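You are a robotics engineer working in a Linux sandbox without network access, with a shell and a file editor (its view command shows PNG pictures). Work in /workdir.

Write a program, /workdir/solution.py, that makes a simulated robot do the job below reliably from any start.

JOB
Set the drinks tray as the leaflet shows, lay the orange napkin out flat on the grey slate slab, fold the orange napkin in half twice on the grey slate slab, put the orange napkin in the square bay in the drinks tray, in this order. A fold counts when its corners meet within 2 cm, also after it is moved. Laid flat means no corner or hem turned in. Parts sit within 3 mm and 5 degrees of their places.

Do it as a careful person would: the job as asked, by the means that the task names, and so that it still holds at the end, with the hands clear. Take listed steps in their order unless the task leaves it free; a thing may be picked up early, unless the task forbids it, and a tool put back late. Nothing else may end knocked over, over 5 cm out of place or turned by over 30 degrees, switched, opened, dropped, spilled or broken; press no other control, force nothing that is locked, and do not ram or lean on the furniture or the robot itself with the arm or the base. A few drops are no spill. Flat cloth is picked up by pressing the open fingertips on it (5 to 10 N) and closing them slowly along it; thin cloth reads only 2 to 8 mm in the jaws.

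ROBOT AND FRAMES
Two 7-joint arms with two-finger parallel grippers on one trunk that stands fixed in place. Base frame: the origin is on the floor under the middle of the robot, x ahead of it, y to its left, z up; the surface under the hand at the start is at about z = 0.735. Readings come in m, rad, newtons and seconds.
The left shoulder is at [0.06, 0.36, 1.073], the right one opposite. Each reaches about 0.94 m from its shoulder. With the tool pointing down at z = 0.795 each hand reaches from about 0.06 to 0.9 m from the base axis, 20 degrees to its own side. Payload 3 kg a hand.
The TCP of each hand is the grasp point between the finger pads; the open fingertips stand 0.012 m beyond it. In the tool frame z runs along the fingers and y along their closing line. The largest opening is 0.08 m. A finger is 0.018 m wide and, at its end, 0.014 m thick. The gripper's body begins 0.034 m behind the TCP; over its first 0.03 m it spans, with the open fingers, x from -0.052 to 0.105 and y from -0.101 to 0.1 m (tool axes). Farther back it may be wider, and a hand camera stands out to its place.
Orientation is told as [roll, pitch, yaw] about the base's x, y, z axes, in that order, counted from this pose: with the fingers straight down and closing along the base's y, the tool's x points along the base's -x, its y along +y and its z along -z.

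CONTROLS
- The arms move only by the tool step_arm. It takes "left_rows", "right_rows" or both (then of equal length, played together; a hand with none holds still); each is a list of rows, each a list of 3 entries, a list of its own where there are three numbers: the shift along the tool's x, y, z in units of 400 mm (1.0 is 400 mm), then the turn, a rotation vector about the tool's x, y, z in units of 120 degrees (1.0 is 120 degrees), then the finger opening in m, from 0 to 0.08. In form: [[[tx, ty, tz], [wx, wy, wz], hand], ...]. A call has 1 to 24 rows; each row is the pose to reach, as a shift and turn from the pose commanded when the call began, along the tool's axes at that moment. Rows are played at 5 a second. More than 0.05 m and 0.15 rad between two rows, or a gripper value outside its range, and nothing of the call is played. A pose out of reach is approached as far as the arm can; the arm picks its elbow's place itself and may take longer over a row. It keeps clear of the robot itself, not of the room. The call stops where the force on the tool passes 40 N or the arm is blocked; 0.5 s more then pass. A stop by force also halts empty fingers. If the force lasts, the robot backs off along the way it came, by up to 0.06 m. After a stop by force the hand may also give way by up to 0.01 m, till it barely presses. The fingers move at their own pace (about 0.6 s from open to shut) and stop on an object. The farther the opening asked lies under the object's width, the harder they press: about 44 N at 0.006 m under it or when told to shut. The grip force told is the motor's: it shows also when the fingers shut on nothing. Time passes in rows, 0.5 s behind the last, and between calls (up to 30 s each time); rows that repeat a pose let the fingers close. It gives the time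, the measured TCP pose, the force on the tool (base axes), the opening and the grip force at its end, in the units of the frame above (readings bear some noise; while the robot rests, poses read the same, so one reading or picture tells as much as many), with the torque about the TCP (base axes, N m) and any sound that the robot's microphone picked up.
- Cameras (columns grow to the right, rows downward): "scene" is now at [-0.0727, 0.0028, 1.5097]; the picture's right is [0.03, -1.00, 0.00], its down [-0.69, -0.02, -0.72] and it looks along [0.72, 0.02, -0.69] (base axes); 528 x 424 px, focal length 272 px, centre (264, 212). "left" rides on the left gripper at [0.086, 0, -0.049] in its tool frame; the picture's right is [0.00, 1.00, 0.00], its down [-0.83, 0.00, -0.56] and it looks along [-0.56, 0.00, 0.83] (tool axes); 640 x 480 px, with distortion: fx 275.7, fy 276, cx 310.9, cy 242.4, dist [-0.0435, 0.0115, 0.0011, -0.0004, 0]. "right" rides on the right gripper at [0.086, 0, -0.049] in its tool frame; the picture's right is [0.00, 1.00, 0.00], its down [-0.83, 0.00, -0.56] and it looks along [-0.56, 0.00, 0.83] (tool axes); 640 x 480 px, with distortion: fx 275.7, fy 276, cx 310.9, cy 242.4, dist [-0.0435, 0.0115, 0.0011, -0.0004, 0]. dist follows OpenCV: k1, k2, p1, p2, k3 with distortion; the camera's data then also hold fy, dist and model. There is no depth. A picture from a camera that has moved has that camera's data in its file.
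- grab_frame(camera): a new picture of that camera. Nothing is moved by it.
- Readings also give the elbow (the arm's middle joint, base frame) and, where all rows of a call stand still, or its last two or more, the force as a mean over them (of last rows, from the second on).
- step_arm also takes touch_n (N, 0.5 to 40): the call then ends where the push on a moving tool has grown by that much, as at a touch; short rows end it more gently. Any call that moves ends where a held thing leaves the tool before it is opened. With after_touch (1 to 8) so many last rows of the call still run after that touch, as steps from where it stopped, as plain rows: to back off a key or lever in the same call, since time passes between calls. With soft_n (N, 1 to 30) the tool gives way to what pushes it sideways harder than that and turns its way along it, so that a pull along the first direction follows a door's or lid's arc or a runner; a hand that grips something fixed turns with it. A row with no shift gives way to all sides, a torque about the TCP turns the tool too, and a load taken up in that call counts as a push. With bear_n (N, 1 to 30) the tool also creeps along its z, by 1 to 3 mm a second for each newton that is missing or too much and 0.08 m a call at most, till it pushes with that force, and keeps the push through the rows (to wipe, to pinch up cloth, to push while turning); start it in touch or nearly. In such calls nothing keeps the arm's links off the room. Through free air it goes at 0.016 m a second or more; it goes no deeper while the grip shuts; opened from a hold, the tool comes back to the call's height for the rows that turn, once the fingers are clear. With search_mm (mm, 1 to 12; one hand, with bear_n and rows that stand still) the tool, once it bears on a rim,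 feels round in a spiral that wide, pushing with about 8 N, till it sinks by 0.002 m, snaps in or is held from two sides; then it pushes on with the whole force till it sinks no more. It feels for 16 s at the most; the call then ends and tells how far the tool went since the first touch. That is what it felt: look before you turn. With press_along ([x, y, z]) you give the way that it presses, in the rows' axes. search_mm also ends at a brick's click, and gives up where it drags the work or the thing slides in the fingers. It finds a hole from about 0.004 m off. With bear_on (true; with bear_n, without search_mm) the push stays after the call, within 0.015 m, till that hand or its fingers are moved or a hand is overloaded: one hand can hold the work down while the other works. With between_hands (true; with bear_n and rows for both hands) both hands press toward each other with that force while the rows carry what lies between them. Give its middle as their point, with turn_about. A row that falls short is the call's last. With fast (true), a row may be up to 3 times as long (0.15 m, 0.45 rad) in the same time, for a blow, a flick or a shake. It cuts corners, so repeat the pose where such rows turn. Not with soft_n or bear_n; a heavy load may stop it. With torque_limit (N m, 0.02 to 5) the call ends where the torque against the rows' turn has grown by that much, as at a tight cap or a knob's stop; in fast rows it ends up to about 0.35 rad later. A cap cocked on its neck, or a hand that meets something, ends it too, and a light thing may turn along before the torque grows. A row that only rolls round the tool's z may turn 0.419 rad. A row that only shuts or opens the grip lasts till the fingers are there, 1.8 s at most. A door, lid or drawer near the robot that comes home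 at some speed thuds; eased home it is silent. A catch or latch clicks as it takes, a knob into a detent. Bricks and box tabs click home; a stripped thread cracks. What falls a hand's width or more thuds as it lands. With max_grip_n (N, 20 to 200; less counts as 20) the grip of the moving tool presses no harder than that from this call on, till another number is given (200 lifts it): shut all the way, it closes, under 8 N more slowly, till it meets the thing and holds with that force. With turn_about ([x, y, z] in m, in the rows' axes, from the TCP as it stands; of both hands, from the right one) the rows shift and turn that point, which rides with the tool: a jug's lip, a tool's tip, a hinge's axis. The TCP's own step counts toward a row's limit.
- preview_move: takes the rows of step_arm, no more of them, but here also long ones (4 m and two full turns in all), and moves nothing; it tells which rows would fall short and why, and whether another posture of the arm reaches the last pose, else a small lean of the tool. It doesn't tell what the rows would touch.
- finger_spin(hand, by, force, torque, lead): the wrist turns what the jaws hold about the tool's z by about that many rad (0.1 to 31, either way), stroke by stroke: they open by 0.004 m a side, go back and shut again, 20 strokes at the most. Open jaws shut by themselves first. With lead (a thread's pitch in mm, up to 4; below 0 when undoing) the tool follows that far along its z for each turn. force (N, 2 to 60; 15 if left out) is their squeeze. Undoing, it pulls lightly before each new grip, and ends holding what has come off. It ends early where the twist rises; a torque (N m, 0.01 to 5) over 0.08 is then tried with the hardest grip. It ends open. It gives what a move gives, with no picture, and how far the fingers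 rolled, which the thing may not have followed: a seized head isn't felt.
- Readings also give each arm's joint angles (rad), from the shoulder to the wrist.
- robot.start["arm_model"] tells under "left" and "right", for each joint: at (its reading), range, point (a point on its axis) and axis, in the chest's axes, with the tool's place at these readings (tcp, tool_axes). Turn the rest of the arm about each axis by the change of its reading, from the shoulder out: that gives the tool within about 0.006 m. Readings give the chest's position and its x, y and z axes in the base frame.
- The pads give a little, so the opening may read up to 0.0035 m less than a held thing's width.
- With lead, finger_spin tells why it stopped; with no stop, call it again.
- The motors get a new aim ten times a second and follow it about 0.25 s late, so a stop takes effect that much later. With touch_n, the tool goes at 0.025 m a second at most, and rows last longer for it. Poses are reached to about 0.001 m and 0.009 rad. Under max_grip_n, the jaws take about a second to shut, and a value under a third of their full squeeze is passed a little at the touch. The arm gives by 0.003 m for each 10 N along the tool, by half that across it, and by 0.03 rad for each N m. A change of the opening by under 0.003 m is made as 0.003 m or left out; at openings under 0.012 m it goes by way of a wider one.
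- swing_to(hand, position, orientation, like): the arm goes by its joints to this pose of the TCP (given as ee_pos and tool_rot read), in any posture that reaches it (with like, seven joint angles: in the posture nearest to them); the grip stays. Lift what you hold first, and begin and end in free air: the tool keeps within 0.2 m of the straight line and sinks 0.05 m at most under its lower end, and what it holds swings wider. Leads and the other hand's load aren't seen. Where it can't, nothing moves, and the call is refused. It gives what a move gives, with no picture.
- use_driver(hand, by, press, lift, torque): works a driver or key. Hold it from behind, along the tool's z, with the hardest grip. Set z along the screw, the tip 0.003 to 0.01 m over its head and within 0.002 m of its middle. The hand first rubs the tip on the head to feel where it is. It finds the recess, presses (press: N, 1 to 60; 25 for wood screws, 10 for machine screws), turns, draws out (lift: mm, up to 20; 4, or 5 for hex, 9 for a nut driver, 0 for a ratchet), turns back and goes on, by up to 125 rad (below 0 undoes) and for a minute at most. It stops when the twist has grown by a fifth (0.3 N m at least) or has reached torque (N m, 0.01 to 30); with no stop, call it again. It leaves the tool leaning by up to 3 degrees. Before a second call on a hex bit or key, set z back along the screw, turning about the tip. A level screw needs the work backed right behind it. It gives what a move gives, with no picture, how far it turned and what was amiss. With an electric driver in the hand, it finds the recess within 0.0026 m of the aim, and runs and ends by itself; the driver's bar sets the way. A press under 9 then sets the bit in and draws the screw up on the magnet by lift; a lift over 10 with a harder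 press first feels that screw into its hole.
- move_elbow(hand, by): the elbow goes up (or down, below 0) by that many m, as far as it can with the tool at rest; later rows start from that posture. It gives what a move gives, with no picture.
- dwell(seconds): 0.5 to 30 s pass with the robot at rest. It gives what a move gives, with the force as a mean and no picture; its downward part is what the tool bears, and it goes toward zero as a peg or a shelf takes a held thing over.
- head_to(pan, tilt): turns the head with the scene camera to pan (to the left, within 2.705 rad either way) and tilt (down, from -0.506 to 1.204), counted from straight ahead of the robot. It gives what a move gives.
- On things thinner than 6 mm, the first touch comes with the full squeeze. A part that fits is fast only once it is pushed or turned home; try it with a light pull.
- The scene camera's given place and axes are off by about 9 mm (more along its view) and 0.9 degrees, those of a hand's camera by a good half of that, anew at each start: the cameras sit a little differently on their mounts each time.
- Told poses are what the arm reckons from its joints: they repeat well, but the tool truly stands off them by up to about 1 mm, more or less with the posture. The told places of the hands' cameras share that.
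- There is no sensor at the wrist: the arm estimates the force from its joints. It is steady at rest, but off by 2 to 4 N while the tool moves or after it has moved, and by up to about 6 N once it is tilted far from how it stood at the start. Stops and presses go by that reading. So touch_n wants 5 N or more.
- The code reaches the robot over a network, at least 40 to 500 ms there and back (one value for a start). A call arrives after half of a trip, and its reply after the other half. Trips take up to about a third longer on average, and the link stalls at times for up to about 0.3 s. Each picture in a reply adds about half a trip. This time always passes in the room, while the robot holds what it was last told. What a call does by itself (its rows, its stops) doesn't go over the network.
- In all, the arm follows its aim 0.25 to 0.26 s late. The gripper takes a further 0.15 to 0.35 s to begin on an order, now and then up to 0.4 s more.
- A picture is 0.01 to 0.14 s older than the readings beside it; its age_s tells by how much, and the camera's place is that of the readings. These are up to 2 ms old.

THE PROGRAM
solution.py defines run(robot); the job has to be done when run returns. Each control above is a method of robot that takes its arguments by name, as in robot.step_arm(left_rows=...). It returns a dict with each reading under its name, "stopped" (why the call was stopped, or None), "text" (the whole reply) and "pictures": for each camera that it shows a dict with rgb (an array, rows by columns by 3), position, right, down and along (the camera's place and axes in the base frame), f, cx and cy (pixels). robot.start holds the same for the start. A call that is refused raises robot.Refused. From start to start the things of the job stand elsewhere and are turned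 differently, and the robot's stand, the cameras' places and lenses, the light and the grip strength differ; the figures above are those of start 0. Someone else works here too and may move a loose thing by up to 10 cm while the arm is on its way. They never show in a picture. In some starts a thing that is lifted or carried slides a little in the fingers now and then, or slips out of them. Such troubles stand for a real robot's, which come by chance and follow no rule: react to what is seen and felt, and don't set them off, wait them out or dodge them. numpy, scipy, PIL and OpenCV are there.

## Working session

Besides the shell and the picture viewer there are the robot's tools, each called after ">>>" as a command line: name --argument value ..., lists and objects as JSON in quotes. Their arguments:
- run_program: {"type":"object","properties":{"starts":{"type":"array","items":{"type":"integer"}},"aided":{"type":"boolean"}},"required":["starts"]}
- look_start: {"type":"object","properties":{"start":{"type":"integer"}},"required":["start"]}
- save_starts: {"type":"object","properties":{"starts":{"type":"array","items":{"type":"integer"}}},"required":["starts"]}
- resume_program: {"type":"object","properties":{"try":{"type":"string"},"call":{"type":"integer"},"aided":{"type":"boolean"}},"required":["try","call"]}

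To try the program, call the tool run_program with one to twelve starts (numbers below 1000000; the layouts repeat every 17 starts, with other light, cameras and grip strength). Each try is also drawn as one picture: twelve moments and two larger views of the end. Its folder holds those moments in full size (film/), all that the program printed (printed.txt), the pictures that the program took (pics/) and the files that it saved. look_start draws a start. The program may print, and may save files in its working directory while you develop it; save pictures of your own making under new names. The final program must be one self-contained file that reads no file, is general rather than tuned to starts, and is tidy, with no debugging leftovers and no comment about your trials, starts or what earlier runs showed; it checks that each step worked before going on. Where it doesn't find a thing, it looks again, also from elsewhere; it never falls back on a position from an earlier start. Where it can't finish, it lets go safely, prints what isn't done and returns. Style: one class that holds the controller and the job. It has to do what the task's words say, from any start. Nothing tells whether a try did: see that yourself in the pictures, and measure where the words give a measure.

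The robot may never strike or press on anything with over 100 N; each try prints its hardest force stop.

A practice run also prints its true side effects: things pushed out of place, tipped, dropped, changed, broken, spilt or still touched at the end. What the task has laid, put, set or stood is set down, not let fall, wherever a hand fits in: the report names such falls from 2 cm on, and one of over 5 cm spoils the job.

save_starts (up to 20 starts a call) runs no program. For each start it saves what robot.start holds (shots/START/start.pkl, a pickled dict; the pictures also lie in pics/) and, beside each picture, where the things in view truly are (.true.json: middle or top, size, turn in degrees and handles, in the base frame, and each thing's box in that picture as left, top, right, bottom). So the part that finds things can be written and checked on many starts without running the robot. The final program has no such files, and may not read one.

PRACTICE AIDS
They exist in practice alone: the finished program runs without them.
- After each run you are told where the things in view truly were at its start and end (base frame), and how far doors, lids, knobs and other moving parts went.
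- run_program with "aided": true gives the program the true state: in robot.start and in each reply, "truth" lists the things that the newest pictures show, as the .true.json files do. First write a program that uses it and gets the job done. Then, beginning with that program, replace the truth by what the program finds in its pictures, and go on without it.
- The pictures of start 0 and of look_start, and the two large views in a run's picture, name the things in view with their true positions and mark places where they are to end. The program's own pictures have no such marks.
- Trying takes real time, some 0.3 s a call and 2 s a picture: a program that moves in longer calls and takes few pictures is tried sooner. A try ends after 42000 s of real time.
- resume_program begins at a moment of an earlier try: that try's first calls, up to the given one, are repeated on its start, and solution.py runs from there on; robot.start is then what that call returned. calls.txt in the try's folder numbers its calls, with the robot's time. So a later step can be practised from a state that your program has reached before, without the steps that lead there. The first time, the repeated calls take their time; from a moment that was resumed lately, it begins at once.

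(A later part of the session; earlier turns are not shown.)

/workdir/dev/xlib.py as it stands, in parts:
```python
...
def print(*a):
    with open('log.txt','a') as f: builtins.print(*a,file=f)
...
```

>>> run_program --starts '[178,179,180,181,182,183,184,185,186,187,188,189]' --aided false

```text
start 178: the program ran to its end; ended at 901 s after 360 calls; force stops 0; side effects: none; picture: runs/052_start178/film.png
truly, at the start (base frame, m): walnut drinks tray middle [0.793, 0.004, 0.746], turned -88.0 degrees; walnut wine decanter middle [0.907, -0.344, 0.799], turned 169.0 degrees; amber glass stopper middle [0.617, -0.217, 0.753], turned -92.0 degrees; green liqueur glass middle [0.596, 0.097, 0.762], turned -56.0 degrees; green liqueur glass middle [0.628, -0.077, 0.762], turned 160.0 degrees; green liqueur glass middle [0.526, 0.054, 0.762], turned 71.0 degrees; green liqueur glass middle [0.555, -0.261, 0.762], turned -85.0 degrees; green liqueur glass middle [0.55, -0.09, 0.762], turned 7.0 degrees; green liqueur glass middle [0.602, 0.004, 0.762], turned -50.0 degrees; yellow olive pot middle [0.771, -0.268, 0.759], turned -87.0 degrees; yellow pot lid middle [0.692, -0.273, 0.75], turned 161.0 degrees; orange napkin middle [0.647, 0.312, 0.752], its own corners [[0.67, 0.363, 0.736], [0.694, 0.277, 0.736], [0.654, 0.297, 0.772], [0.587, 0.408, 0.736]], 33% lying open; grey slate slab top [0.72, 0.313, 0.735], turned 0.0 degrees; square bay in the drinks tray top [0.789, 0.099, 0.743], turned -88.0 degrees; wooden stopper ring middle [0.738, -0.342, 0.743], turned -90.0 degrees
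truly, at the end (base frame, m): walnut drinks tray middle [0.792, 0.005, 0.746], turned -88.0 degrees; walnut wine decanter middle [0.931, -0.062, 0.762], turned 177.0 degrees; amber glass stopper middle [0.617, -0.217, 0.753], turned -92.0 degrees; green liqueur glass middle [0.596, 0.097, 0.762], turned -56.0 degrees; green liqueur glass middle [0.628, -0.077, 0.762], turned 160.0 degrees; green liqueur glass middle [0.526, 0.054, 0.762], turned 71.0 degrees; green liqueur glass middle [0.555, -0.261, 0.762], turned -85.0 degrees; green liqueur glass middle [0.55, -0.09, 0.762], turned 7.0 degrees; green liqueur glass middle [0.602, 0.004, 0.762], turned -50.0 degrees; yellow olive pot middle [0.771, -0.268, 0.759], turned -87.0 degrees; yellow pot lid middle [0.692, -0.273, 0.75], turned 161.0 degrees; orange napkin middle [0.647, 0.312, 0.752], its own corners [[0.67, 0.363, 0.736], [0.694, 0.277, 0.736], [0.654, 0.297, 0.772], [0.587, 0.408, 0.736]], 33% lying open; grey slate slab top [0.72, 0.313, 0.735], turned 0.0 degrees; square bay in the drinks tray top [0.788, 0.1, 0.743], turned -88.0 degrees; small round cheese middle [0.58, 0.742, 0.756], turned 120.0 degrees; green roof middle [0.645, 0.597, 0.759], turned -90.0 degrees
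Not done: set the drinks tray, lay the napkin out flat, fold the napkin twice, put the napkin in the bay (the hands cannot get at the decanter)

start 179: the program ran to its end; ended at 1275 s after 504 calls; force stops 0; side effects: none; picture: runs/052_start179/film.png
truly, at the start (base frame, m): walnut drinks tray middle [0.803, -0.017, 0.746], turned 87.0 degrees; walnut wine decanter middle [0.884, -0.361, 0.799], turned -11.0 degrees; amber glass stopper middle [0.697, -0.4, 0.753], turned -45.0 degrees; green liqueur glass middle [0.561, 0.101, 0.762], turned -4.0 degrees; green liqueur glass middle [0.64, 0.024, 0.762], turned -141.0 degrees; green liqueur glass middle [0.56, -0.046, 0.762], turned -86.0 degrees; green liqueur glass middle [0.599, -0.128, 0.762], turned 152.0 degrees; green liqueur glass middle [0.615, -0.254, 0.762], turned 70.0 degrees; green liqueur glass middle [0.554, -0.198, 0.762], turned -175.0 degrees; yellow olive pot middle [0.65, -0.333, 0.759], turned -87.0 degrees; yellow pot lid middle [0.566, -0.366, 0.75], turned 29.0 degrees; orange napkin middle [0.692, 0.366, 0.75], its own corners [[0.723, 0.416, 0.736], [0.732, 0.325, 0.748], [0.63, 0.233, 0.736], [0.643, 0.466, 0.736]], 40% lying open; grey slate slab top [0.72, 0.313, 0.735], turned 0.0 degrees; square bay in the drinks tray top [0.798, -0.112, 0.743], turned 87.0 degrees; wooden stopper ring middle [0.738, -0.342, 0.743], turned -90.0 degrees
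truly, at the end (base frame, m): walnut drinks tray middle [0.803, -0.017, 0.746], turned 87.0 degrees; walnut wine decanter middle [0.76, 0.021, 0.807], turned -26.0 degrees; amber glass stopper middle [0.76, 0.021, 0.874], turned -113.0 degrees; green liqueur glass middle [0.81, 0.088, 0.77], turned -26.0 degrees; green liqueur glass middle [0.872, 0.084, 0.77], turned 151.0 degrees; green liqueur glass middle [0.812, 0.146, 0.77], turned -57.0 degrees; green liqueur glass middle [0.876, 0.142, 0.77], turned -156.0 degrees; green liqueur glass middle [0.745, 0.092, 0.77], turned 126.0 degrees; green liqueur glass middle [0.748, 0.149, 0.77], turned -138.0 degrees; yellow olive pot middle [0.855, 0.015, 0.767], turned 153.0 degrees; yellow pot lid middle [0.854, 0.015, 0.799], turned -31.0 degrees; orange napkin middle [0.793, -0.118, 0.746], its own corners [[0.719, -0.169, 0.745], [0.724, -0.174, 0.744], [0.725, -0.17, 0.75], [0.718, -0.168, 0.747]], 27% lying open; grey slate slab top [0.72, 0.313, 0.735], turned 0.0 degrees; square bay in the drinks tray top [0.798, -0.112, 0.743], turned 87.0 degrees; small round cheese middle [0.58, 0.742, 0.756], turned 120.0 degrees; green roof middle [0.645, 0.597, 0.759], turned -90.0 degrees

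start 180: the program ran to its end; ended at 2713 s after 1027 calls; force stops 0; side effects: none; picture: runs/052_start180/film.png
truly, at the start (base frame, m): walnut drinks tray middle [0.801, -0.05, 0.746], turned -91.0 degrees; walnut wine decanter middle [0.888, -0.373, 0.799], turned 174.0 degrees; amber glass stopper middle [0.852, -0.294, 0.753], turned -105.0 degrees; green liqueur glass middle [0.636, 0.05, 0.762], turned -133.0 degrees; green liqueur glass middle [0.622, -0.015, 0.762], turned -96.0 degrees; green liqueur glass middle [0.533, 0.066, 0.762], turned 41.0 degrees; green liqueur glass middle [0.622, -0.116, 0.762], turned 70.0 degrees; green liqueur glass middle [0.553, -0.155, 0.762], turned 115.0 degrees; green liqueur glass middle [0.907, -0.304, 0.762], turned 174.0 degrees; yellow olive pot middle [0.635, -0.347, 0.759], turned 26.0 degrees; yellow pot lid middle [0.587, -0.241, 0.75], turned 91.0 degrees; orange napkin middle [0.643, 0.247, 0.751], its own corners [[0.661, 0.297, 0.736], [0.706, 0.228, 0.751], [0.694, 0.243, 0.757], [0.561, 0.328, 0.736]], 31% lying open; grey slate slab top [0.72, 0.313, 0.735], turned 0.0 degrees; square bay in the drinks tray top [0.803, 0.045, 0.743], turned -91.0 degrees; brass acorn cap middle [0.785, 0.515, 0.747], turned -90.0 degrees; green roof middle [0.645, 0.597, 0.759], turned -90.0 degrees
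truly, at the end (base frame, m): walnut drinks tray middle [0.801, -0.05, 0.746], turned -91.0 degrees; walnut wine decanter middle [0.846, -0.087, 0.807], turned -179.0 degrees; amber glass stopper middle [0.846, -0.087, 0.875], turned -65.0 degrees; green liqueur glass middle [0.862, -0.214, 0.77], turned -124.0 degrees; green liqueur glass middle [0.798, -0.212, 0.77], turned -67.0 degrees; green liqueur glass middle [0.734, -0.211, 0.77], turned 78.0 degrees; green liqueur glass middle [0.798, -0.157, 0.77], turned 62.0 degrees; green liqueur glass middle [0.734, -0.155, 0.77], turned 85.0 degrees; green liqueur glass middle [0.862, -0.158, 0.77], turned 171.0 degrees; yellow olive pot middle [0.751, -0.085, 0.767], turned 19.0 degrees; yellow pot lid middle [0.751, -0.084, 0.799], turned 78.0 degrees; orange napkin middle [0.796, 0.039, 0.747], its own corners [[0.728, -0.017, 0.752], [0.726, -0.01, 0.751], [0.727, -0.014, 0.746], [0.737, -0.017, 0.758]], 26% lying open; grey slate slab top [0.72, 0.313, 0.735], turned 0.0 degrees; square bay in the drinks tray top [0.803, 0.045, 0.743], turned -91.0 degrees; small round cheese middle [0.58, 0.742, 0.756], turned 120.0 degrees; green roof middle [0.645, 0.597, 0.759], turned -90.0 degrees

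start 181: the program ran to its end; ended at 1497 s after 565 calls; force stops 0; side effects: none; picture: runs/052_start181/film.png
truly, at the start (base frame, m): walnut drinks tray middle [0.787, -0.067, 0.746], turned -94.0 degrees; walnut wine decanter middle [0.807, -0.332, 0.799], turned -94.0 degrees; amber glass stopper middle [0.735, -0.323, 0.754], turned -86.0 degrees; green liqueur glass middle [0.598, 0.119, 0.762], turned -100.0 degrees; green liqueur glass middle [0.607, 0.017, 0.762], turned 115.0 degrees; green liqueur glass middle [0.534, 0.018, 0.762], turned 168.0 degrees; green liqueur glass middle [0.569, -0.131, 0.762], turned 104.0 degrees; green liqueur glass middle [0.534, -0.219, 0.762], turned -2.0 degrees; green liqueur glass middle [0.604, -0.21, 0.762], turned -153.0 degrees; yellow olive pot middle [0.67, -0.368, 0.759], turned -89.0 degrees; yellow pot lid middle [0.58, -0.338, 0.75], turned -36.0 degrees; orange napkin middle [0.685, 0.237, 0.75], its own corners [[0.693, 0.295, 0.736], [0.732, 0.222, 0.738], [0.739, 0.235, 0.761], [0.588, 0.304, 0.736]], 30% lying open; grey slate slab top [0.72, 0.313, 0.735], turned 0.0 degrees; square bay in the drinks tray top [0.793, 0.028, 0.743], turned -94.0 degrees; wooden stopper ring middle [0.735, -0.323, 0.743], turned -86.0 degrees
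truly, at the end (base frame, m): walnut drinks tray middle [0.787, -0.067, 0.746], turned -94.0 degrees; walnut wine decanter middle [0.831, -0.106, 0.807], turned -72.0 degrees; amber glass stopper middle [0.831, -0.106, 0.875], turned -3.0 degrees; green liqueur glass middle [0.779, -0.173, 0.77], turned -130.0 degrees; green liqueur glass middle [0.844, -0.178, 0.77], turned 137.0 degrees; green liqueur glass middle [0.711, -0.225, 0.77], turned 131.0 degrees; green liqueur glass middle [0.775, -0.229, 0.77], turned 81.0 degrees; green liqueur glass middle [0.715, -0.169, 0.77], turned -25.0 degrees; green liqueur glass middle [0.839, -0.233, 0.77], turned -152.0 degrees; yellow olive pot middle [0.733, -0.099, 0.767], turned -100.0 degrees; yellow pot lid middle [0.733, -0.099, 0.799], turned -48.0 degrees; orange napkin middle [0.781, 0.023, 0.747], its own corners [[0.71, -0.03, 0.745], [0.711, -0.026, 0.744], [0.717, -0.027, 0.767], [0.711, -0.024, 0.76]], 26% lying open; grey slate slab top [0.72, 0.313, 0.735], turned 0.0 degrees; square bay in the drinks tray top [0.793, 0.028, 0.743], turned -94.0 degrees; small round cheese middle [0.58, 0.742, 0.756], turned 120.0 degrees; green roof middle [0.645, 0.597, 0.759], turned -90.0 degrees

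start 182: the program ran to its end; ended at 2563 s after 983 calls; force stops 0; side effects: none; picture: runs/052_start182/film.png
truly, at the start (base frame, m): walnut drinks tray middle [0.757, -0.132, 0.746], turned -91.0 degrees; walnut wine decanter middle [0.906, -0.432, 0.799], turned -146.0 degrees; amber glass stopper middle [0.808, -0.366, 0.754], turned -91.0 degrees; green liqueur glass middle [0.605, -0.034, 0.762], turned -47.0 degrees; green liqueur glass middle [0.536, -0.023, 0.762], turned 109.0 degrees; green liqueur glass middle [0.569, -0.122, 0.762], turned -4.0 degrees; green liqueur glass middle [0.565, -0.214, 0.762], turned 117.0 degrees; green liqueur glass middle [0.606, -0.292, 0.762], turned -87.0 degrees; green liqueur glass middle [0.655, -0.38, 0.762], turned -109.0 degrees; yellow olive pot middle [0.652, -0.459, 0.759], turned -99.0 degrees; yellow pot lid middle [0.569, -0.412, 0.75], turned -89.0 degrees; orange napkin middle [0.728, 0.174, 0.75], its own corners [[0.736, 0.236, 0.736], [0.811, 0.16, 0.736], [0.711, 0.05, 0.759], [0.628, 0.253, 0.736]], 42% lying open; grey slate slab top [0.72, 0.213, 0.735], turned 0.0 degrees; square bay in the drinks tray top [0.759, -0.037, 0.743], turned -91.0 degrees; wooden stopper ring middle [0.808, -0.366, 0.743], turned -91.0 degrees; brass acorn cap middle [0.785, 0.415, 0.747], turned -90.0 degrees
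truly, at the end (base frame, m): walnut drinks tray middle [0.757, -0.132, 0.746], turned -91.0 degrees; walnut wine decanter middle [0.802, -0.169, 0.807], turned -152.0 degrees; amber glass stopper middle [0.802, -0.169, 0.876], turned -95.0 degrees; green liqueur glass middle [0.817, -0.296, 0.77], turned 22.0 degrees; green liqueur glass middle [0.69, -0.293, 0.77], turned 153.0 degrees; green liqueur glass middle [0.754, -0.295, 0.77], turned 18.0 degrees; green liqueur glass middle [0.69, -0.237, 0.77], turned 156.0 degrees; green liqueur glass middle [0.754, -0.239, 0.77], turned -63.0 degrees; green liqueur glass middle [0.818, -0.24, 0.77], turned -116.0 degrees; yellow olive pot middle [0.705, -0.167, 0.767], turned -112.0 degrees; yellow pot lid middle [0.706, -0.167, 0.799], turned -97.0 degrees; orange napkin middle [0.749, -0.04, 0.746], its own corners [[0.682, -0.099, 0.748], [0.688, -0.097, 0.755], [0.679, -0.098, 0.746], [0.681, -0.094, 0.748]], 26% lying open; grey slate slab top [0.72, 0.213, 0.735], turned 0.0 degrees; square bay in the drinks tray top [0.759, -0.037, 0.743], turned -91.0 degrees; small round cheese middle [0.58, 0.642, 0.756], turned 120.0 degrees; small round cheese middle [0.58, 0.712, 0.756], turned 50.0 degrees

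start 183: the program ran to its end; ended at 1135 s after 477 calls; force stops 0; side effects: none; picture: runs/052_start183/film.png
truly, at the start (base frame, m): walnut drinks tray middle [0.799, -0.103, 0.746], turned 92.0 degrees; walnut wine decanter middle [0.841, -0.406, 0.799], turned 28.0 degrees; amber glass stopper middle [0.753, -0.501, 0.753], turned 50.0 degrees; green liqueur glass middle [0.538, -0.016, 0.762], turned -107.0 degrees; green liqueur glass middle [0.645, -0.248, 0.762], turned 76.0 degrees; green liqueur glass middle [0.616, 0.008, 0.762], turned -79.0 degrees; green liqueur glass middle [0.645, -0.137, 0.762], turned 66.0 degrees; green liqueur glass middle [0.723, -0.357, 0.762], turned -143.0 degrees; green liqueur glass middle [0.614, -0.384, 0.762], turned 167.0 degrees; yellow olive pot middle [0.558, -0.459, 0.759], turned -83.0 degrees; yellow pot lid middle [0.526, -0.315, 0.75], turned -26.0 degrees; orange napkin middle [0.731, 0.203, 0.749], its own corners [[0.772, 0.239, 0.736], [0.773, 0.151, 0.753], [0.736, 0.153, 0.74], [0.659, 0.297, 0.737]], 36% lying open; grey slate slab top [0.72, 0.213, 0.735], turned 0.0 degrees; square bay in the drinks tray top [0.802, -0.198, 0.743], turned 92.0 degrees; wooden stopper ring middle [0.738, -0.442, 0.743], turned -90.0 degrees; brass acorn cap middle [0.785, 0.415, 0.747], turned -90.0 degrees
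truly, at the end (base frame, m): walnut drinks tray middle [0.799, -0.103, 0.746], turned 92.0 degrees; walnut wine decanter middle [0.753, -0.068, 0.807], turned 52.0 degrees; amber glass stopper middle [0.753, -0.068, 0.876], turned 43.0 degrees; green liqueur glass middle [0.793, 0.06, 0.77], turned -76.0 degrees; green liqueur glass middle [0.733, 0.0, 0.77], turned 84.0 degrees; green liqueur glass middle [0.858, 0.061, 0.77], turned -42.0 degrees; green liqueur glass middle [0.86, 0.004, 0.77], turned 68.0 degrees; green liqueur glass middle [0.796, 0.003, 0.77], turned -90.0 degrees; green liqueur glass middle [0.731, 0.056, 0.77], turned 174.0 degrees; yellow olive pot middle [0.848, -0.066, 0.767], turned -129.0 degrees; yellow pot lid middle [0.848, -0.065, 0.799], turned 4.0 degrees; orange napkin middle [0.795, -0.204, 0.746], its own corners [[0.736, -0.264, 0.753], [0.729, -0.265, 0.744], [0.727, -0.262, 0.744], [0.73, -0.264, 0.751]], 25% lying open; grey slate slab top [0.72, 0.213, 0.735], turned 0.0 degrees; square bay in the drinks tray top [0.802, -0.198, 0.743], turned 92.0 degrees; small round cheese middle [0.58, 0.642, 0.756], turned 120.0 degrees; small round cheese middle [0.58, 0.712, 0.756], turned 50.0 degrees

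start 184: the program ran to its end; ended at 1425 s after 549 calls; force stops 0; side effects: none; picture: runs/052_start184/film.png
truly, at the start (base frame, m): walnut drinks tray middle [0.793, -0.068, 0.746], turned -86.0 degrees; walnut wine decanter middle [0.918, -0.332, 0.799], turned 164.0 degrees; amber glass stopper middle [0.844, -0.331, 0.753], turned 90.0 degrees; green liqueur glass middle [0.604, 0.103, 0.762], turned -145.0 degrees; green liqueur glass middle [0.636, -0.005, 0.762], turned 97.0 degrees; green liqueur glass middle [0.538, 0.013, 0.762], turned 127.0 degrees; green liqueur glass middle [0.634, -0.094, 0.762], turned 107.0 degrees; green liqueur glass middle [0.577, -0.184, 0.762], turned 81.0 degrees; green liqueur glass middle [0.563, -0.09, 0.762], turned -43.0 degrees; yellow olive pot middle [0.655, -0.33, 0.759], turned -96.0 degrees; yellow pot lid middle [0.566, -0.291, 0.75], turned -46.0 degrees; orange napkin middle [0.68, 0.356, 0.753], its own corners [[0.709, 0.403, 0.736], [0.736, 0.315, 0.746], [0.737, 0.331, 0.743], [0.625, 0.449, 0.736]], 27% lying open; grey slate slab top [0.72, 0.313, 0.735], turned 0.0 degrees; square bay in the drinks tray top [0.786, 0.026, 0.743], turned -86.0 degrees; wooden stopper ring middle [0.738, -0.342, 0.743], turned -90.0 degrees
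truly, at the end (base frame, m): walnut drinks tray middle [0.793, -0.068, 0.746], turned -86.0 degrees; walnut wine decanter middle [0.841, -0.102, 0.807], turned 157.0 degrees; amber glass stopper middle [0.842, -0.102, 0.876], turned 119.0 degrees; green liqueur glass middle [0.799, -0.175, 0.77], turned 178.0 degrees; green liqueur glass middle [0.868, -0.226, 0.77], turned 101.0 degrees; green liqueur glass middle [0.74, -0.235, 0.77], turned 97.0 degrees; green liqueur glass middle [0.864, -0.171, 0.77], turned 39.0 degrees; green liqueur glass middle [0.803, -0.231, 0.77], turned 74.0 degrees; green liqueur glass middle [0.736, -0.179, 0.77], turned -72.0 degrees; yellow olive pot middle [0.746, -0.108, 0.767], turned -97.0 degrees; yellow pot lid middle [0.745, -0.109, 0.799], turned -38.0 degrees; orange napkin middle [0.779, 0.02, 0.747], its own corners [[0.716, -0.042, 0.755], [0.714, -0.036, 0.754], [0.715, -0.042, 0.751], [0.724, -0.041, 0.754]], 27% lying open; grey slate slab top [0.72, 0.313, 0.735], turned 0.0 degrees; square bay in the drinks tray top [0.786, 0.026, 0.743], turned -86.0 degrees; small round cheese middle [0.58, 0.742, 0.756], turned 120.0 degrees; green roof middle [0.645, 0.597, 0.759], turned -90.0 degrees

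start 185: the program ran to its end; ended at 1189 s after 442 calls; force stops 0; side effects: none; picture: runs/052_start185/film.png
truly, at the start (base frame, m): walnut drinks tray middle [0.781, -0.096, 0.746], turned -87.0 degrees; walnut wine decanter middle [0.86, -0.349, 0.799], turned -13.0 degrees; amber glass stopper middle [0.753, -0.334, 0.754], turned -82.0 degrees; green liqueur glass middle [0.55, 0.077, 0.762], turned 142.0 degrees; green liqueur glass middle [0.624, -0.284, 0.762], turned 11.0 degrees; green liqueur glass middle [0.561, -0.024, 0.762], turned -105.0 degrees; green liqueur glass middle [0.577, -0.103, 0.762], turned 87.0 degrees; green liqueur glass middle [0.558, -0.167, 0.762], turned -171.0 degrees; green liqueur glass middle [0.555, -0.288, 0.762], turned -122.0 degrees; yellow olive pot middle [0.666, -0.362, 0.759], turned -89.0 degrees; yellow pot lid middle [0.569, -0.383, 0.75], turned 128.0 degrees; orange napkin middle [0.693, 0.332, 0.75], its own corners [[0.708, 0.388, 0.736], [0.747, 0.304, 0.738], [0.74, 0.32, 0.769], [0.608, 0.416, 0.736]], 32% lying open; grey slate slab top [0.72, 0.313, 0.735], turned 0.0 degrees; square bay in the drinks tray top [0.776, -0.001, 0.743], turned -87.0 degrees; wooden stopper ring middle [0.753, -0.334, 0.743], turned -82.0 degrees; green roof middle [0.645, 0.597, 0.759], turned -90.0 degrees
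truly, at the end (base frame, m): walnut drinks tray middle [0.781, -0.096, 0.746], turned -87.0 degrees; walnut wine decanter middle [0.829, -0.13, 0.807], turned 9.0 degrees; amber glass stopper middle [0.829, -0.131, 0.875], turned -8.0 degrees; green liqueur glass middle [0.724, -0.261, 0.77], turned 105.0 degrees; green liqueur glass middle [0.849, -0.2, 0.77], turned 36.0 degrees; green liqueur glass middle [0.785, -0.203, 0.77], turned -98.0 degrees; green liqueur glass middle [0.853, -0.255, 0.77], turned 109.0 degrees; green liqueur glass middle [0.788, -0.259, 0.77], turned -179.0 degrees; green liqueur glass middle [0.721, -0.206, 0.77], turned -129.0 degrees; yellow olive pot middle [0.733, -0.134, 0.767], turned -127.0 degrees; yellow pot lid middle [0.733, -0.135, 0.799], turned 120.0 degrees; orange napkin middle [0.768, -0.006, 0.746], its own corners [[0.71, -0.067, 0.754], [0.703, -0.069, 0.744], [0.701, -0.063, 0.753], [0.704, -0.068, 0.752]], 26% lying open; grey slate slab top [0.72, 0.313, 0.735], turned 0.0 degrees; square bay in the drinks tray top [0.776, -0.001, 0.743], turned -87.0 degrees; small round cheese middle [0.58, 0.742, 0.756], turned 120.0 degrees; green roof middle [0.645, 0.597, 0.759], turned -90.0 degrees

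start 186: the program ran to its end; ended at 1266 s after 545 calls; force stops 0; side effects: none; picture: runs/052_start186/film.png
truly, at the start (base frame, m): walnut drinks tray middle [0.787, -0.064, 0.746], turned -86.0 degrees; walnut wine decanter middle [0.815, -0.323, 0.799], turned -10.0 degrees; amber glass stopper middle [0.85, -0.394, 0.753], turned 45.0 degrees; green liqueur glass middle [0.595, 0.117, 0.762], turned -90.0 degrees; green liqueur glass middle [0.606, 0.052, 0.762], turned 85.0 degrees; green liqueur glass middle [0.618, -0.01, 0.762], turned 125.0 degrees; green liqueur glass middle [0.583, -0.085, 0.762], turned -84.0 degrees; green liqueur glass middle [0.624, -0.2, 0.762], turned 56.0 degrees; green liqueur glass middle [0.56, -0.296, 0.762], turned -47.0 degrees; yellow olive pot middle [0.662, -0.349, 0.759], turned -81.0 degrees; yellow pot lid middle [0.577, -0.382, 0.75], turned -60.0 degrees; orange napkin middle [0.665, 0.297, 0.751], its own corners [[0.682, 0.332, 0.736], [0.73, 0.276, 0.747], [0.708, 0.279, 0.769], [0.584, 0.379, 0.736]], 30% lying open; grey slate slab top [0.72, 0.313, 0.735], turned 0.0 degrees; square bay in the drinks tray top [0.781, 0.031, 0.743], turned -86.0 degrees; brass acorn cap middle [0.785, 0.515, 0.747], turned -90.0 degrees; green roof middle [0.645, 0.597, 0.759], turned -90.0 degrees
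truly, at the end (base frame, m): walnut drinks tray middle [0.787, -0.064, 0.746], turned -86.0 degrees; walnut wine decanter middle [0.836, -0.097, 0.807], turned 6.0 degrees; amber glass stopper middle [0.836, -0.097, 0.875], turned 58.0 degrees; green liqueur glass middle [0.797, -0.226, 0.77], turned -127.0 degrees; green liqueur glass middle [0.793, -0.17, 0.77], turned 33.0 degrees; green liqueur glass middle [0.861, -0.222, 0.77], turned 158.0 degrees; green liqueur glass middle [0.73, -0.174, 0.77], turned -91.0 degrees; green liqueur glass middle [0.858, -0.166, 0.77], turned 28.0 degrees; green liqueur glass middle [0.733, -0.231, 0.77], turned -48.0 degrees; yellow olive pot middle [0.739, -0.104, 0.767], turned -58.0 degrees; yellow pot lid middle [0.739, -0.105, 0.799], turned -59.0 degrees; orange napkin middle [0.773, 0.025, 0.746], its own corners [[0.711, -0.041, 0.746], [0.715, -0.042, 0.744], [0.72, -0.04, 0.75], [0.712, -0.037, 0.748]], 26% lying open; grey slate slab top [0.72, 0.313, 0.735], turned 0.0 degrees; square bay in the drinks tray top [0.781, 0.031, 0.743], turned -86.0 degrees; small round cheese middle [0.58, 0.742, 0.756], turned 120.0 degrees; green roof middle [0.645, 0.597, 0.759], turned -90.0 degrees

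start 187: the program ran to its end; ended at 2263 s after 850 calls; force stops 0; side effects: none; picture: runs/052_start187/film.png
truly, at the start (base frame, m): walnut drinks tray middle [0.782, -0.018, 0.746], turned 80.0 degrees; walnut wine decanter middle [0.858, -0.311, 0.799], turned -165.0 degrees; amber glass stopper middle [0.745, -0.262, 0.753], turned -100.0 degrees; green liqueur glass middle [0.532, -0.031, 0.762], turned 97.0 degrees; green liqueur glass middle [0.566, 0.134, 0.762], turned 172.0 degrees; green liqueur glass middle [0.595, -0.088, 0.762], turned -99.0 degrees; green liqueur glass middle [0.598, -0.011, 0.762], turned 92.0 degrees; green liqueur glass middle [0.544, -0.296, 0.762], turned -6.0 degrees; green liqueur glass middle [0.606, -0.21, 0.762], turned -73.0 degrees; yellow olive pot middle [0.63, -0.286, 0.759], turned 2.0 degrees; yellow pot lid middle [0.574, -0.374, 0.75], turned -114.0 degrees; orange napkin middle [0.7, 0.343, 0.751], its own corners [[0.73, 0.403, 0.736], [0.717, 0.276, 0.736], [0.732, 0.311, 0.766], [0.619, 0.429, 0.736]], 31% lying open; grey slate slab top [0.72, 0.313, 0.735], turned 0.0 degrees; square bay in the drinks tray top [0.765, -0.111, 0.743], turned 80.0 degrees; green roof middle [0.645, 0.597, 0.759], turned -90.0 degrees; brass acorn cap middle [0.785, 0.515, 0.747], turned -90.0 degrees
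truly, at the end (base frame, m): walnut drinks tray middle [0.782, -0.018, 0.746], turned 80.0 degrees; walnut wine decanter middle [0.743, 0.025, 0.807], turned 166.0 degrees; amber glass stopper middle [0.743, 0.025, 0.876], turned -32.0 degrees; green liqueur glass middle [0.736, 0.098, 0.77], turned 119.0 degrees; green liqueur glass middle [0.808, 0.143, 0.77], turned 180.0 degrees; green liqueur glass middle [0.872, 0.131, 0.77], turned -128.0 degrees; green liqueur glass middle [0.799, 0.087, 0.77], turned 122.0 degrees; green liqueur glass middle [0.745, 0.152, 0.77], turned -15.0 degrees; green liqueur glass middle [0.863, 0.077, 0.77], turned -111.0 degrees; yellow olive pot middle [0.837, 0.011, 0.767], turned -66.0 degrees; yellow pot lid middle [0.838, 0.011, 0.799], turned 172.0 degrees; orange napkin middle [0.76, -0.114, 0.748], its own corners [[0.686, -0.157, 0.749], [0.686, -0.156, 0.747], [0.681, -0.153, 0.744], [0.689, -0.167, 0.744]], 27% lying open; grey slate slab top [0.72, 0.313, 0.735], turned 0.0 degrees; square bay in the drinks tray top [0.765, -0.111, 0.743], turned 80.0 degrees; small round cheese middle [0.58, 0.742, 0.756], turned 120.0 degrees; green roof middle [0.645, 0.597, 0.759], turned -90.0 degrees

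start 188: the program ran to its end; ended at 1132 s after 472 calls; force stops 0; side effects: none; picture: runs/052_start188/film.png
truly, at the start (base frame, m): walnut drinks tray middle [0.784, -0.059, 0.746], turned -89.0 degrees; walnut wine decanter middle [0.973, -0.33, 0.799], turned -107.0 degrees; amber glass stopper middle [0.834, -0.371, 0.754], turned -84.0 degrees; green liqueur glass middle [0.594, 0.109, 0.762], turned 97.0 degrees; green liqueur glass middle [0.589, 0.049, 0.762], turned -99.0 degrees; green liqueur glass middle [0.61, -0.146, 0.762], turned -162.0 degrees; green liqueur glass middle [0.573, -0.317, 0.762], turned 8.0 degrees; green liqueur glass middle [0.806, -0.31, 0.762], turned 171.0 degrees; green liqueur glass middle [0.562, -0.227, 0.762], turned -165.0 degrees; yellow olive pot middle [0.56, -0.058, 0.759], turned 144.0 degrees; yellow pot lid middle [0.657, -0.32, 0.75], turned -22.0 degrees; orange napkin middle [0.666, 0.261, 0.752], its own corners [[0.658, 0.32, 0.736], [0.726, 0.219, 0.736], [0.704, 0.271, 0.776], [0.581, 0.305, 0.735]], 28% lying open; grey slate slab top [0.72, 0.313, 0.735], turned 0.0 degrees; square bay in the drinks tray top [0.782, 0.036, 0.743], turned -89.0 degrees
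truly, at the end (base frame, m): walnut drinks tray middle [0.784, -0.059, 0.746], turned -89.0 degrees; walnut wine decanter middle [0.831, -0.095, 0.807], turned -115.0 degrees; amber glass stopper middle [0.831, -0.094, 0.875], turned 179.0 degrees; green liqueur glass middle [0.785, -0.165, 0.77], turned 75.0 degrees; green liqueur glass middle [0.786, -0.221, 0.77], turned -130.0 degrees; green liqueur glass middle [0.851, -0.221, 0.77], turned -167.0 degrees; green liqueur glass middle [0.721, -0.167, 0.77], turned 1.0 degrees; green liqueur glass middle [0.849, -0.164, 0.77], turned -146.0 degrees; green liqueur glass middle [0.722, -0.223, 0.77], turned -172.0 degrees; yellow olive pot middle [0.734, -0.096, 0.767], turned 107.0 degrees; yellow pot lid middle [0.733, -0.095, 0.799], turned 8.0 degrees; orange napkin middle [0.776, 0.029, 0.746], its own corners [[0.71, -0.028, 0.752], [0.709, -0.03, 0.747], [0.717, -0.03, 0.754], [0.709, -0.025, 0.753]], 26% lying open; grey slate slab top [0.72, 0.313, 0.735], turned 0.0 degrees; square bay in the drinks tray top [0.782, 0.036, 0.743], turned -89.0 degrees; small round cheese middle [0.58, 0.742, 0.756], turned 120.0 degrees; green roof middle [0.645, 0.597, 0.759], turned -90.0 degrees

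start 189: the program ran to its end; ended at 1005 s after 452 calls; force stops 0; side effects: none; picture: runs/052_start189/film.png
truly, at the start (base frame, m): walnut drinks tray middle [0.768, -0.121, 0.746], turned 89.0 degrees; walnut wine decanter middle [0.834, -0.383, 0.799], turned -37.0 degrees; amber glass stopper middle [0.655, -0.351, 0.753], turned 99.0 degrees; green liqueur glass middle [0.524, -0.009, 0.762], turned -158.0 degrees; green liqueur glass middle [0.607, -0.051, 0.762], turned -98.0 degrees; green liqueur glass middle [0.612, -0.175, 0.762], turned 101.0 degrees; green liqueur glass middle [0.569, 0.068, 0.762], turned -89.0 degrees; green liqueur glass middle [0.612, -0.257, 0.762], turned -163.0 degrees; green liqueur glass middle [0.525, -0.321, 0.762], turned -138.0 degrees; yellow olive pot middle [0.654, -0.425, 0.759], turned -81.0 degrees; yellow pot lid middle [0.567, -0.409, 0.75], turned -79.0 degrees; orange napkin middle [0.711, 0.222, 0.752], its own corners [[0.747, 0.256, 0.736], [0.753, 0.17, 0.764], [0.749, 0.187, 0.766], [0.68, 0.33, 0.736]], 30% lying open; grey slate slab top [0.72, 0.263, 0.735], turned 0.0 degrees; square bay in the drinks tray top [0.766, -0.216, 0.743], turned 89.0 degrees; wooden stopper ring middle [0.738, -0.392, 0.743], turned -90.0 degrees
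truly, at the end (base frame, m): walnut drinks tray middle [0.768, -0.121, 0.746], turned 89.0 degrees; walnut wine decanter middle [0.723, -0.085, 0.807], turned -13.0 degrees; amber glass stopper middle [0.724, -0.085, 0.875], turned 85.0 degrees; green liqueur glass middle [0.707, -0.014, 0.77], turned -143.0 degrees; green liqueur glass middle [0.835, 0.04, 0.77], turned -165.0 degrees; green liqueur glass middle [0.834, -0.018, 0.77], turned 124.0 degrees; green liqueur glass middle [0.771, 0.042, 0.77], turned -59.0 degrees; green liqueur glass middle [0.771, -0.015, 0.77], turned -140.0 degrees; green liqueur glass middle [0.708, 0.041, 0.77], turned -72.0 degrees; yellow olive pot middle [0.819, -0.086, 0.767], turned -59.0 degrees; yellow pot lid middle [0.819, -0.086, 0.799], turned -56.0 degrees; orange napkin middle [0.756, -0.219, 0.746], its own corners [[0.694, -0.278, 0.748], [0.687, -0.279, 0.744], [0.685, -0.273, 0.744], [0.687, -0.277, 0.747]], 26% lying open; grey slate slab top [0.72, 0.263, 0.735], turned 0.0 degrees; square bay in the drinks tray top [0.766, -0.216, 0.743], turned 89.0 degrees; small round cheese middle [0.58, 0.692, 0.756], turned 120.0 degrees; green roof middle [0.645, 0.547, 0.759], turned -90.0 degrees
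```

```bash
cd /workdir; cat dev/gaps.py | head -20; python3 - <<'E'
import numpy as np, itertools
C={179:[[0.719,-0.169,0.745],[0.724,-0.174,0.744],[0.725,-0.17,0.75],[0.718,-0.168,0.747]],
180:[[0.728,-0.017,0.752],[0.726,-0.01,0.751],[0.727,-0.014,0.746],[0.737,-0.017,0.758]],
181:[[0.71,-0.03,0.745],[0.711,-0.026,0.744],[0.717,-0.027,0.767],[0.711,-0.024,0.76]],
182:[[0.682,-0.099,0.748],[0.688,-0.097,0.755],[0.679,-0.098,0.746],[0.681,-0.094,0.748]],
183:[[0.736,-0.264,0.753],[0.729,-0.265,0.744],[0.727,-0.262,0.744],[0.73,-0.264,0.751]],
184:[[0.716,-0.042,0.755],[0.714,-0.036,0.754],[0.715,-0.042,0.751],[0.724,-0.041,0.754]],
185:[[0.71,-0.067,0.754],[0.703,-0.069,0.744],[0.701,-0.063,0.753],[0.704,-0.068,0.752]],
186:[[0.711,-0.041,0.746],[0.715,-0.042,0.744],[0.72,-0.04,0.75],[0.712,-0.037,0.748]],
187:[[0.686,-0.157,0.749],[0.686,-0.156,0.747],[0.681,-0.153,0.744],[0.689,-0.167,0.744]],
188:[[0.71,-0.028,0.752],[0.709,-0.03,0.747],[0.717,-0.03,0.754],[0.709,-0.025,0.753]],
189:[[0.694,-0.278,0.748],[0.687,-0.279,0.744],[0.685,-0.273,0.744],[0.687,-0.277,0.747]]}
for k,c in C.items():
    c=np.array(c); print(k, round(1000*max(np.linalg.norm(a-b) for a,b in itertools.combinations(c,2)),1), round(1000*max(np.linalg.norm((a-b)[:2]) for a,b in itertools.combinations(c,2)),1))
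E
ls runs/052_start178 | head; ls runs/052_start178/pics | wc -l; cut -c1-230 runs/052_start178/calls.txt | head -5
```

```text
import numpy as np
E={166:[[0.733,-0.261,0.751],[0.728,-0.269,0.746],[0.728,-0.265,0.747],[0.724,-0.257,0.751]],
167:[[0.723,-0.044,0.752],[0.715,-0.048,0.747],[0.715,-0.043,0.75],[0.716,-0.043,0.751]],
168:[[0.704,-0.067,0.75],[0.701,-0.072,0.744],[0.696,-0.063,0.744],[0.699,-0.066,0.747]],
169:[[0.712,-0.038,0.75],[0.717,-0.04,0.745],[0.717,-0.039,0.744],[0.717,-0.038,0.752]],
170:[[0.684,-0.163,0.752],[0.677,-0.166,0.744],[0.676,-0.16,0.744],[0.68,-0.162,0.751]],
171:[[0.705,-0.028,0.744],[0.706,-0.03,0.744],[0.712,-0.028,0.753],[0.708,-0.026,0.748]],
172:[[0.686,-0.278,0.744],[0.691,-0.268,0.756],[0.686,-0.269,0.745],[0.687,-0.275,0.745]],
173:[[0.719,-0.01,0.748],[0.72,-0.016,0.744],[0.725,-0.016,0.748],[0.719,-0.016,0.749]],
174:[[0.709,-0.042,0.75],[0.715,-0.055,0.744],[0.715,-0.048,0.753],[0.716,-0.05,0.751]],
175:[[0.724,-0.154,0.749],[0.741,-0.159,0.754],[0.722,-0.157,0.744],[0.73,-0.16,0.744]],
176:[[0.695,-0.124,0.745],[0.699,-0.129,0.744],[0.696,-0.121,0.75],[0.694,-0.122,0.745]],
177:[[0.733,-0.03,0.752],[0.722,-0.024,0.747],[0.72,-0.019,0.749],[0.723,-0.024,0.748]]}
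for k,C in E.items():
    C=np.array(C); D=np.linalg.norm(C[:,None]-C[None],axis=-1); print(k,np.round(D.max()*1e3,1),np.round(np.linalg.norm((C[:,None]-C[None])[...,:2],axis=-1).max()*1e3,1))
179 9.0 8.5
180 15.9 13.0
181 23.8 7.6
182 12.8 9.1
183 12.9 9.2
184 11.2 11.2
185 12.4 9.8
186 9.9 9.1
187 16.1 16.1
188 10.6 9.4
189 11.0 10.3
calls.txt
film
film.png
pics
printed.txt
solution.py
304
1 5.3 s step_arm
2 7.0 s swing_to
3 12.3 s step_arm
4 12.4 s grab_frame
5 15.6 s step_arm
```

View /workdir/runs/052_start178/film.png

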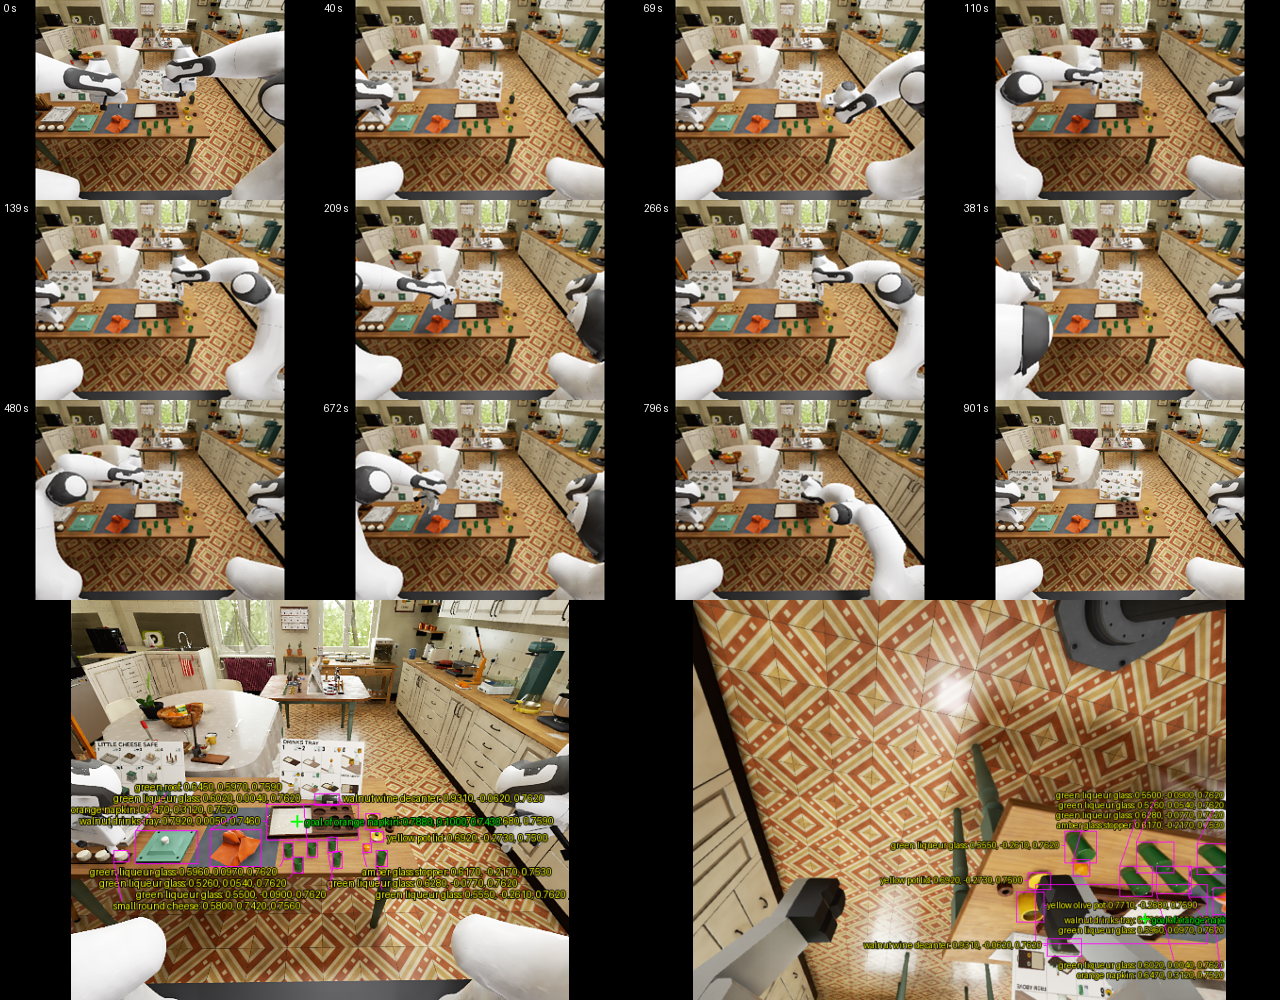

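```bash
cd /workdir; cat dev/p5_plan.py; 
```

```text
    # ------------------------------------------------------ reach and clearance

    def wrist(self, hand, positions, axes):
        """Where the wrist is for these poses of the tool, with the arm as little stretched as can be."""
        along = axes[..., 2]
        flange = positions - WRIST_BACK * along
        home = at(self.shoulder[hand] - flange, 0.0)
        return flange + WRIST_ASIDE * unit(home - np.sum(home * along, axis=-1)[..., None] * along)

    def spare_reach(self, hand, positions, axes):
        return ARM_LENGTH - length(self.wrist(hand, positions, axes) - self.shoulder[hand])

    def within_reach(self, hand, position, axes):
        short = max(0.0, 0.002 - self.spare_reach(hand, position, axes))
        return position + short * unit(at(self.shoulder[hand] - position, 0.0)), axes

    def easy_yaw(self, hand, position):
        """The yaw at which the last joint is in the middle of its range."""
        return bearing(position - self.shoulder[hand]) - SIDE[hand] * np.pi / 4

    def surface_points(self, part):
        profile = PROFILES[part.kind]
        levels = np.union1d(profile[:, 1], np.arange(0, profile[-1, 1], 0.012))
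        circle = heading(np.linspace(0, 2 * np.pi, 16, endpoint=False))
        return self.to_room(part, np.concatenate([at(np.interp(z, profile[:, 1], profile[:, 0]) * circle, z) for z in levels]))

    def obstacles(self, leave_out=None):
        deck = self.grid(-TRAY_HALF, TRAY_HALF + 0.002, 0.017)
        deck = at(self.on_tray(deck[np.any(np.abs(deck - BAY_MIDDLE) > BAY_HALF - 0.002, axis=-1)]), TRAY_TOP)
        corners = np.array([(1, 1), (-1, 1), (-1, -1), (1, -1), (1, 1)])
        walls = [at(self.on_tray(middle + half * np.linspace(corners[:-1], corners[1:], count).reshape(-1, 2)), TRAY_TOP)
                 for middle, half, count in ((0.0, TRAY_HALF, 40), (BAY_MIDDLE, BAY_HALF, 20))]
        parts = [self.surface_points(part) for part in self.parts if part is not leave_out]
        return np.concatenate([deck, *walls, at(self.on_tray(TRAY_HANDLES), TABLE + 0.02), self.leaflet, self.heap, *parts])

    def clearance(self, hand, positions, axes, opening, points):
        """For each of the tool's poses, the gap between the hand and the table or the nearest point."""
        points = points[length(points - positions.mean(axis=0)) < 0.33]
        points = np.vstack([points, [[9.0, 9.0, 9.0]]]).astype(np.float32)
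        x, y, z = np.moveaxis((points - positions[:, None].astype(np.float32)) @ axes.astype(np.float32), -1, 0)

        def outside(*gaps):
            depth = np.minimum(np.max(gaps, axis=0).min(axis=1), 0)
            return np.sqrt(sum(np.maximum(gap, 0) ** 2 for gap in gaps).min(axis=1)) + depth

        def beyond(value, low, high):
            return np.abs(value - float(low + high) / 2) - float(high - low) / 2

        gaps = [outside(*(beyond(v, a, b) for v, a, b in zip((x, y, z), low, high))) for low, high in HAND_BOXES]
        gaps += [outside(np.hypot(x, y) - radius, beyond(z, low, high)) for radius, low, high in HAND_DRUMS]
        thickness = 0.015 + 0.012 * ramp(-z, 0.008, 0.022)
        gaps.append(1.6 * outside(np.abs(x) - 0.01, np.abs(np.abs(y) - (opening + thickness) / 2) - thickness / 2, beyond(z, -0.035, 0.012)))
        wrist = self.wrist(hand, positions, axes)
        for back in (0.0, 0.08, 0.16):
            joint = wrist + back * unit(self.shoulder[hand] - wrist)
            gaps += [length(points - joint[:, None]).min(axis=1) - 0.075, joint[:, 2] - 0.06 - TABLE]
        gaps.append(positions[:, 2] + (axes[:, 2] @ HAND_CORNERS.T).min(axis=1) - TABLE)
        return np.min(gaps, axis=0)

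    def lean_and_twist(self, hand, position, axes):
        """The tool's lean as a rotation vector, and its yaw counted within the range of the last joint."""
        lean = swing(-UP, axes[..., 2])
        yaw = bearing(-(rotation(-lean) @ axes)[..., 0])
        easy = self.easy_yaw(hand, position)
        return lean, easy + wrap(yaw - easy)

    def sweep(self, hand, start, end, count):
        """Poses from start to end that take the wrist the way round that it can go."""
        (lean0, yaw0), (lean1, yaw1) = self.lean_and_twist(hand, *start), self.lean_and_twist(hand, *end)
        return [self.within_reach(hand, start[0] + (end[0] - start[0]) * s,
                                  rotation(lean0 + (lean1 - lean0) * s) @ attitude(yaw0 + (yaw1 - yaw0) * s))
                for s in np.linspace(0, 1, count)]

    def travel(self, hand, position, axes, opening=None):
        """Rise as little as clears everything on the way, go over and sink to the pose."""
        position, (here, facing) = np.asarray(position, float), self.pose(hand)
        points = self.obstacles()
        lowest = max(here[2], position[2])
        for height in np.arange(lowest, max(lowest, 1.06) + 0.001, 0.015):
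            route = self.sweep(hand, (at(here, height), facing), (at(position, height), axes), 16)
            if all(self.passes(hand, pose, points) for pose in route):
                break
        rise = self.line(self.pose(hand), route[0], self.rows_needed(self.pose(hand), route[0], 0.03), self.opening[hand])
        opening = self.opening[hand] if opening is None else opening
        rows = sum(max(length(b[0] - a[0]) / 0.04, length(turn_between(a[1], b[1])) / 0.13) for a, b in zip(route, route[1:]))
        over = [(*pose, opening) for pose in self.sweep(hand, route[0], route[-1], int(rows) + 2)]
        sink = self.line(route[-1], (position, axes), self.rows_needed(route[-1], (position, axes), 0.025), opening)
        return self.play({hand: rise + over + over[-1:] + sink})

    def passes(self, hand, pose, points):
        if self.held[hand]:
            load = self.surface_points(self.carried(hand, pose))
            centre = load.mean(axis=0)
            under = length((points - centre)[:, :2]) < length((load - centre)[:, :2]).max() + 0.015
            if points[under, 2].max(initial=TABLE) + 0.012 > load[:, 2].min():
                return False
        return self.clearance(hand, pose[0][None], pose[1][None], 0.07, points)[0] > 0.018

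    def swing_arm(self, hand, position, axes, posture=None):
        """Go by the joints to this pose, in the posture nearest to a given one; False if the arm cannot."""
        options = {"like": list(posture)} if posture else {}
        angles = Rotation.from_matrix(axes @ FINGERS_DOWN).as_euler("xyz")
        try:
            self.state.update(self.robot.swing_to(hand=hand, position=position.tolist(), orientation=angles.tolist(), **options))
        except self.robot.Refused:
            return False
        return True

    def park(self, hand):
        """Bring a hand out of the way, and its arm back to an easy posture."""
        rest = np.array([0.38, SIDE[hand] * 0.56, 1.03])
        axes = attitude(self.easy_yaw(hand, rest))
        if length(self.pose(hand)[0] - rest) > 0.02:
            self.travel(hand, rest, axes)
        x, _, z = self.pose(hand)[0]
        if z > TABLE + (0.08 if x < 0.52 else 0.2) and np.abs(np.subtract(self.state[hand + "_joint angles"], REST_POSTURE)).max() > 0.5:
            if not self.swing_arm(hand, rest, axes, REST_POSTURE) and self.swing_arm(hand, rest, axes):
                self.swing_arm(hand, rest, axes, REST_POSTURE)

    def make_room_for(self, hand):
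        self.park(OTHER[hand])
        joints = self.state[hand + "_joint angles"]
        if (abs(joints[2]) > 1.0 or abs(joints[4]) > 2.0) and not self.held[hand] and hand not in self.pinching:
            self.park(hand)

    def inspect(self, point, count=3, distance=0.25):
        """Pictures of a point from sides as different as one hand can get to."""
        hand = "left" if point[1] > 0.03 else "right"
        pitches, yaws = (angles.ravel() for angles in np.meshgrid([0.9, 0.6, 0.3, 0.1, -0.1], YAWS[::2]))
        axes = Rotation.from_euler("yz", np.c_[pitches, yaws]).as_matrix() @ FINGERS_DOWN
        positions, gazes = point - axes @ (EYE + distance * GAZE), axes @ GAZE
        twist = np.abs(self.lean_and_twist(hand, positions, axes)[1] - self.easy_yaw(hand, positions))
        room = self.clearance(hand, positions, axes, 0.08, self.obstacles())
        merit = np.minimum(20 * self.spare_reach(hand, positions, axes), 0) - 10 * (twist > 2.7) - 10 * (room < 0.02) - 0.02 * twist
        self.make_room_for(hand)
        views, apart = [], 2.0 - gazes[:, 2]
        for _ in range(count):
            best = np.argmax(merit + apart)
            apart = np.minimum(apart, length(gazes - gazes[best]))
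            self.travel(hand, positions[best], axes[best], 0.08)
            views.append(self.look(hand))
        return views
```

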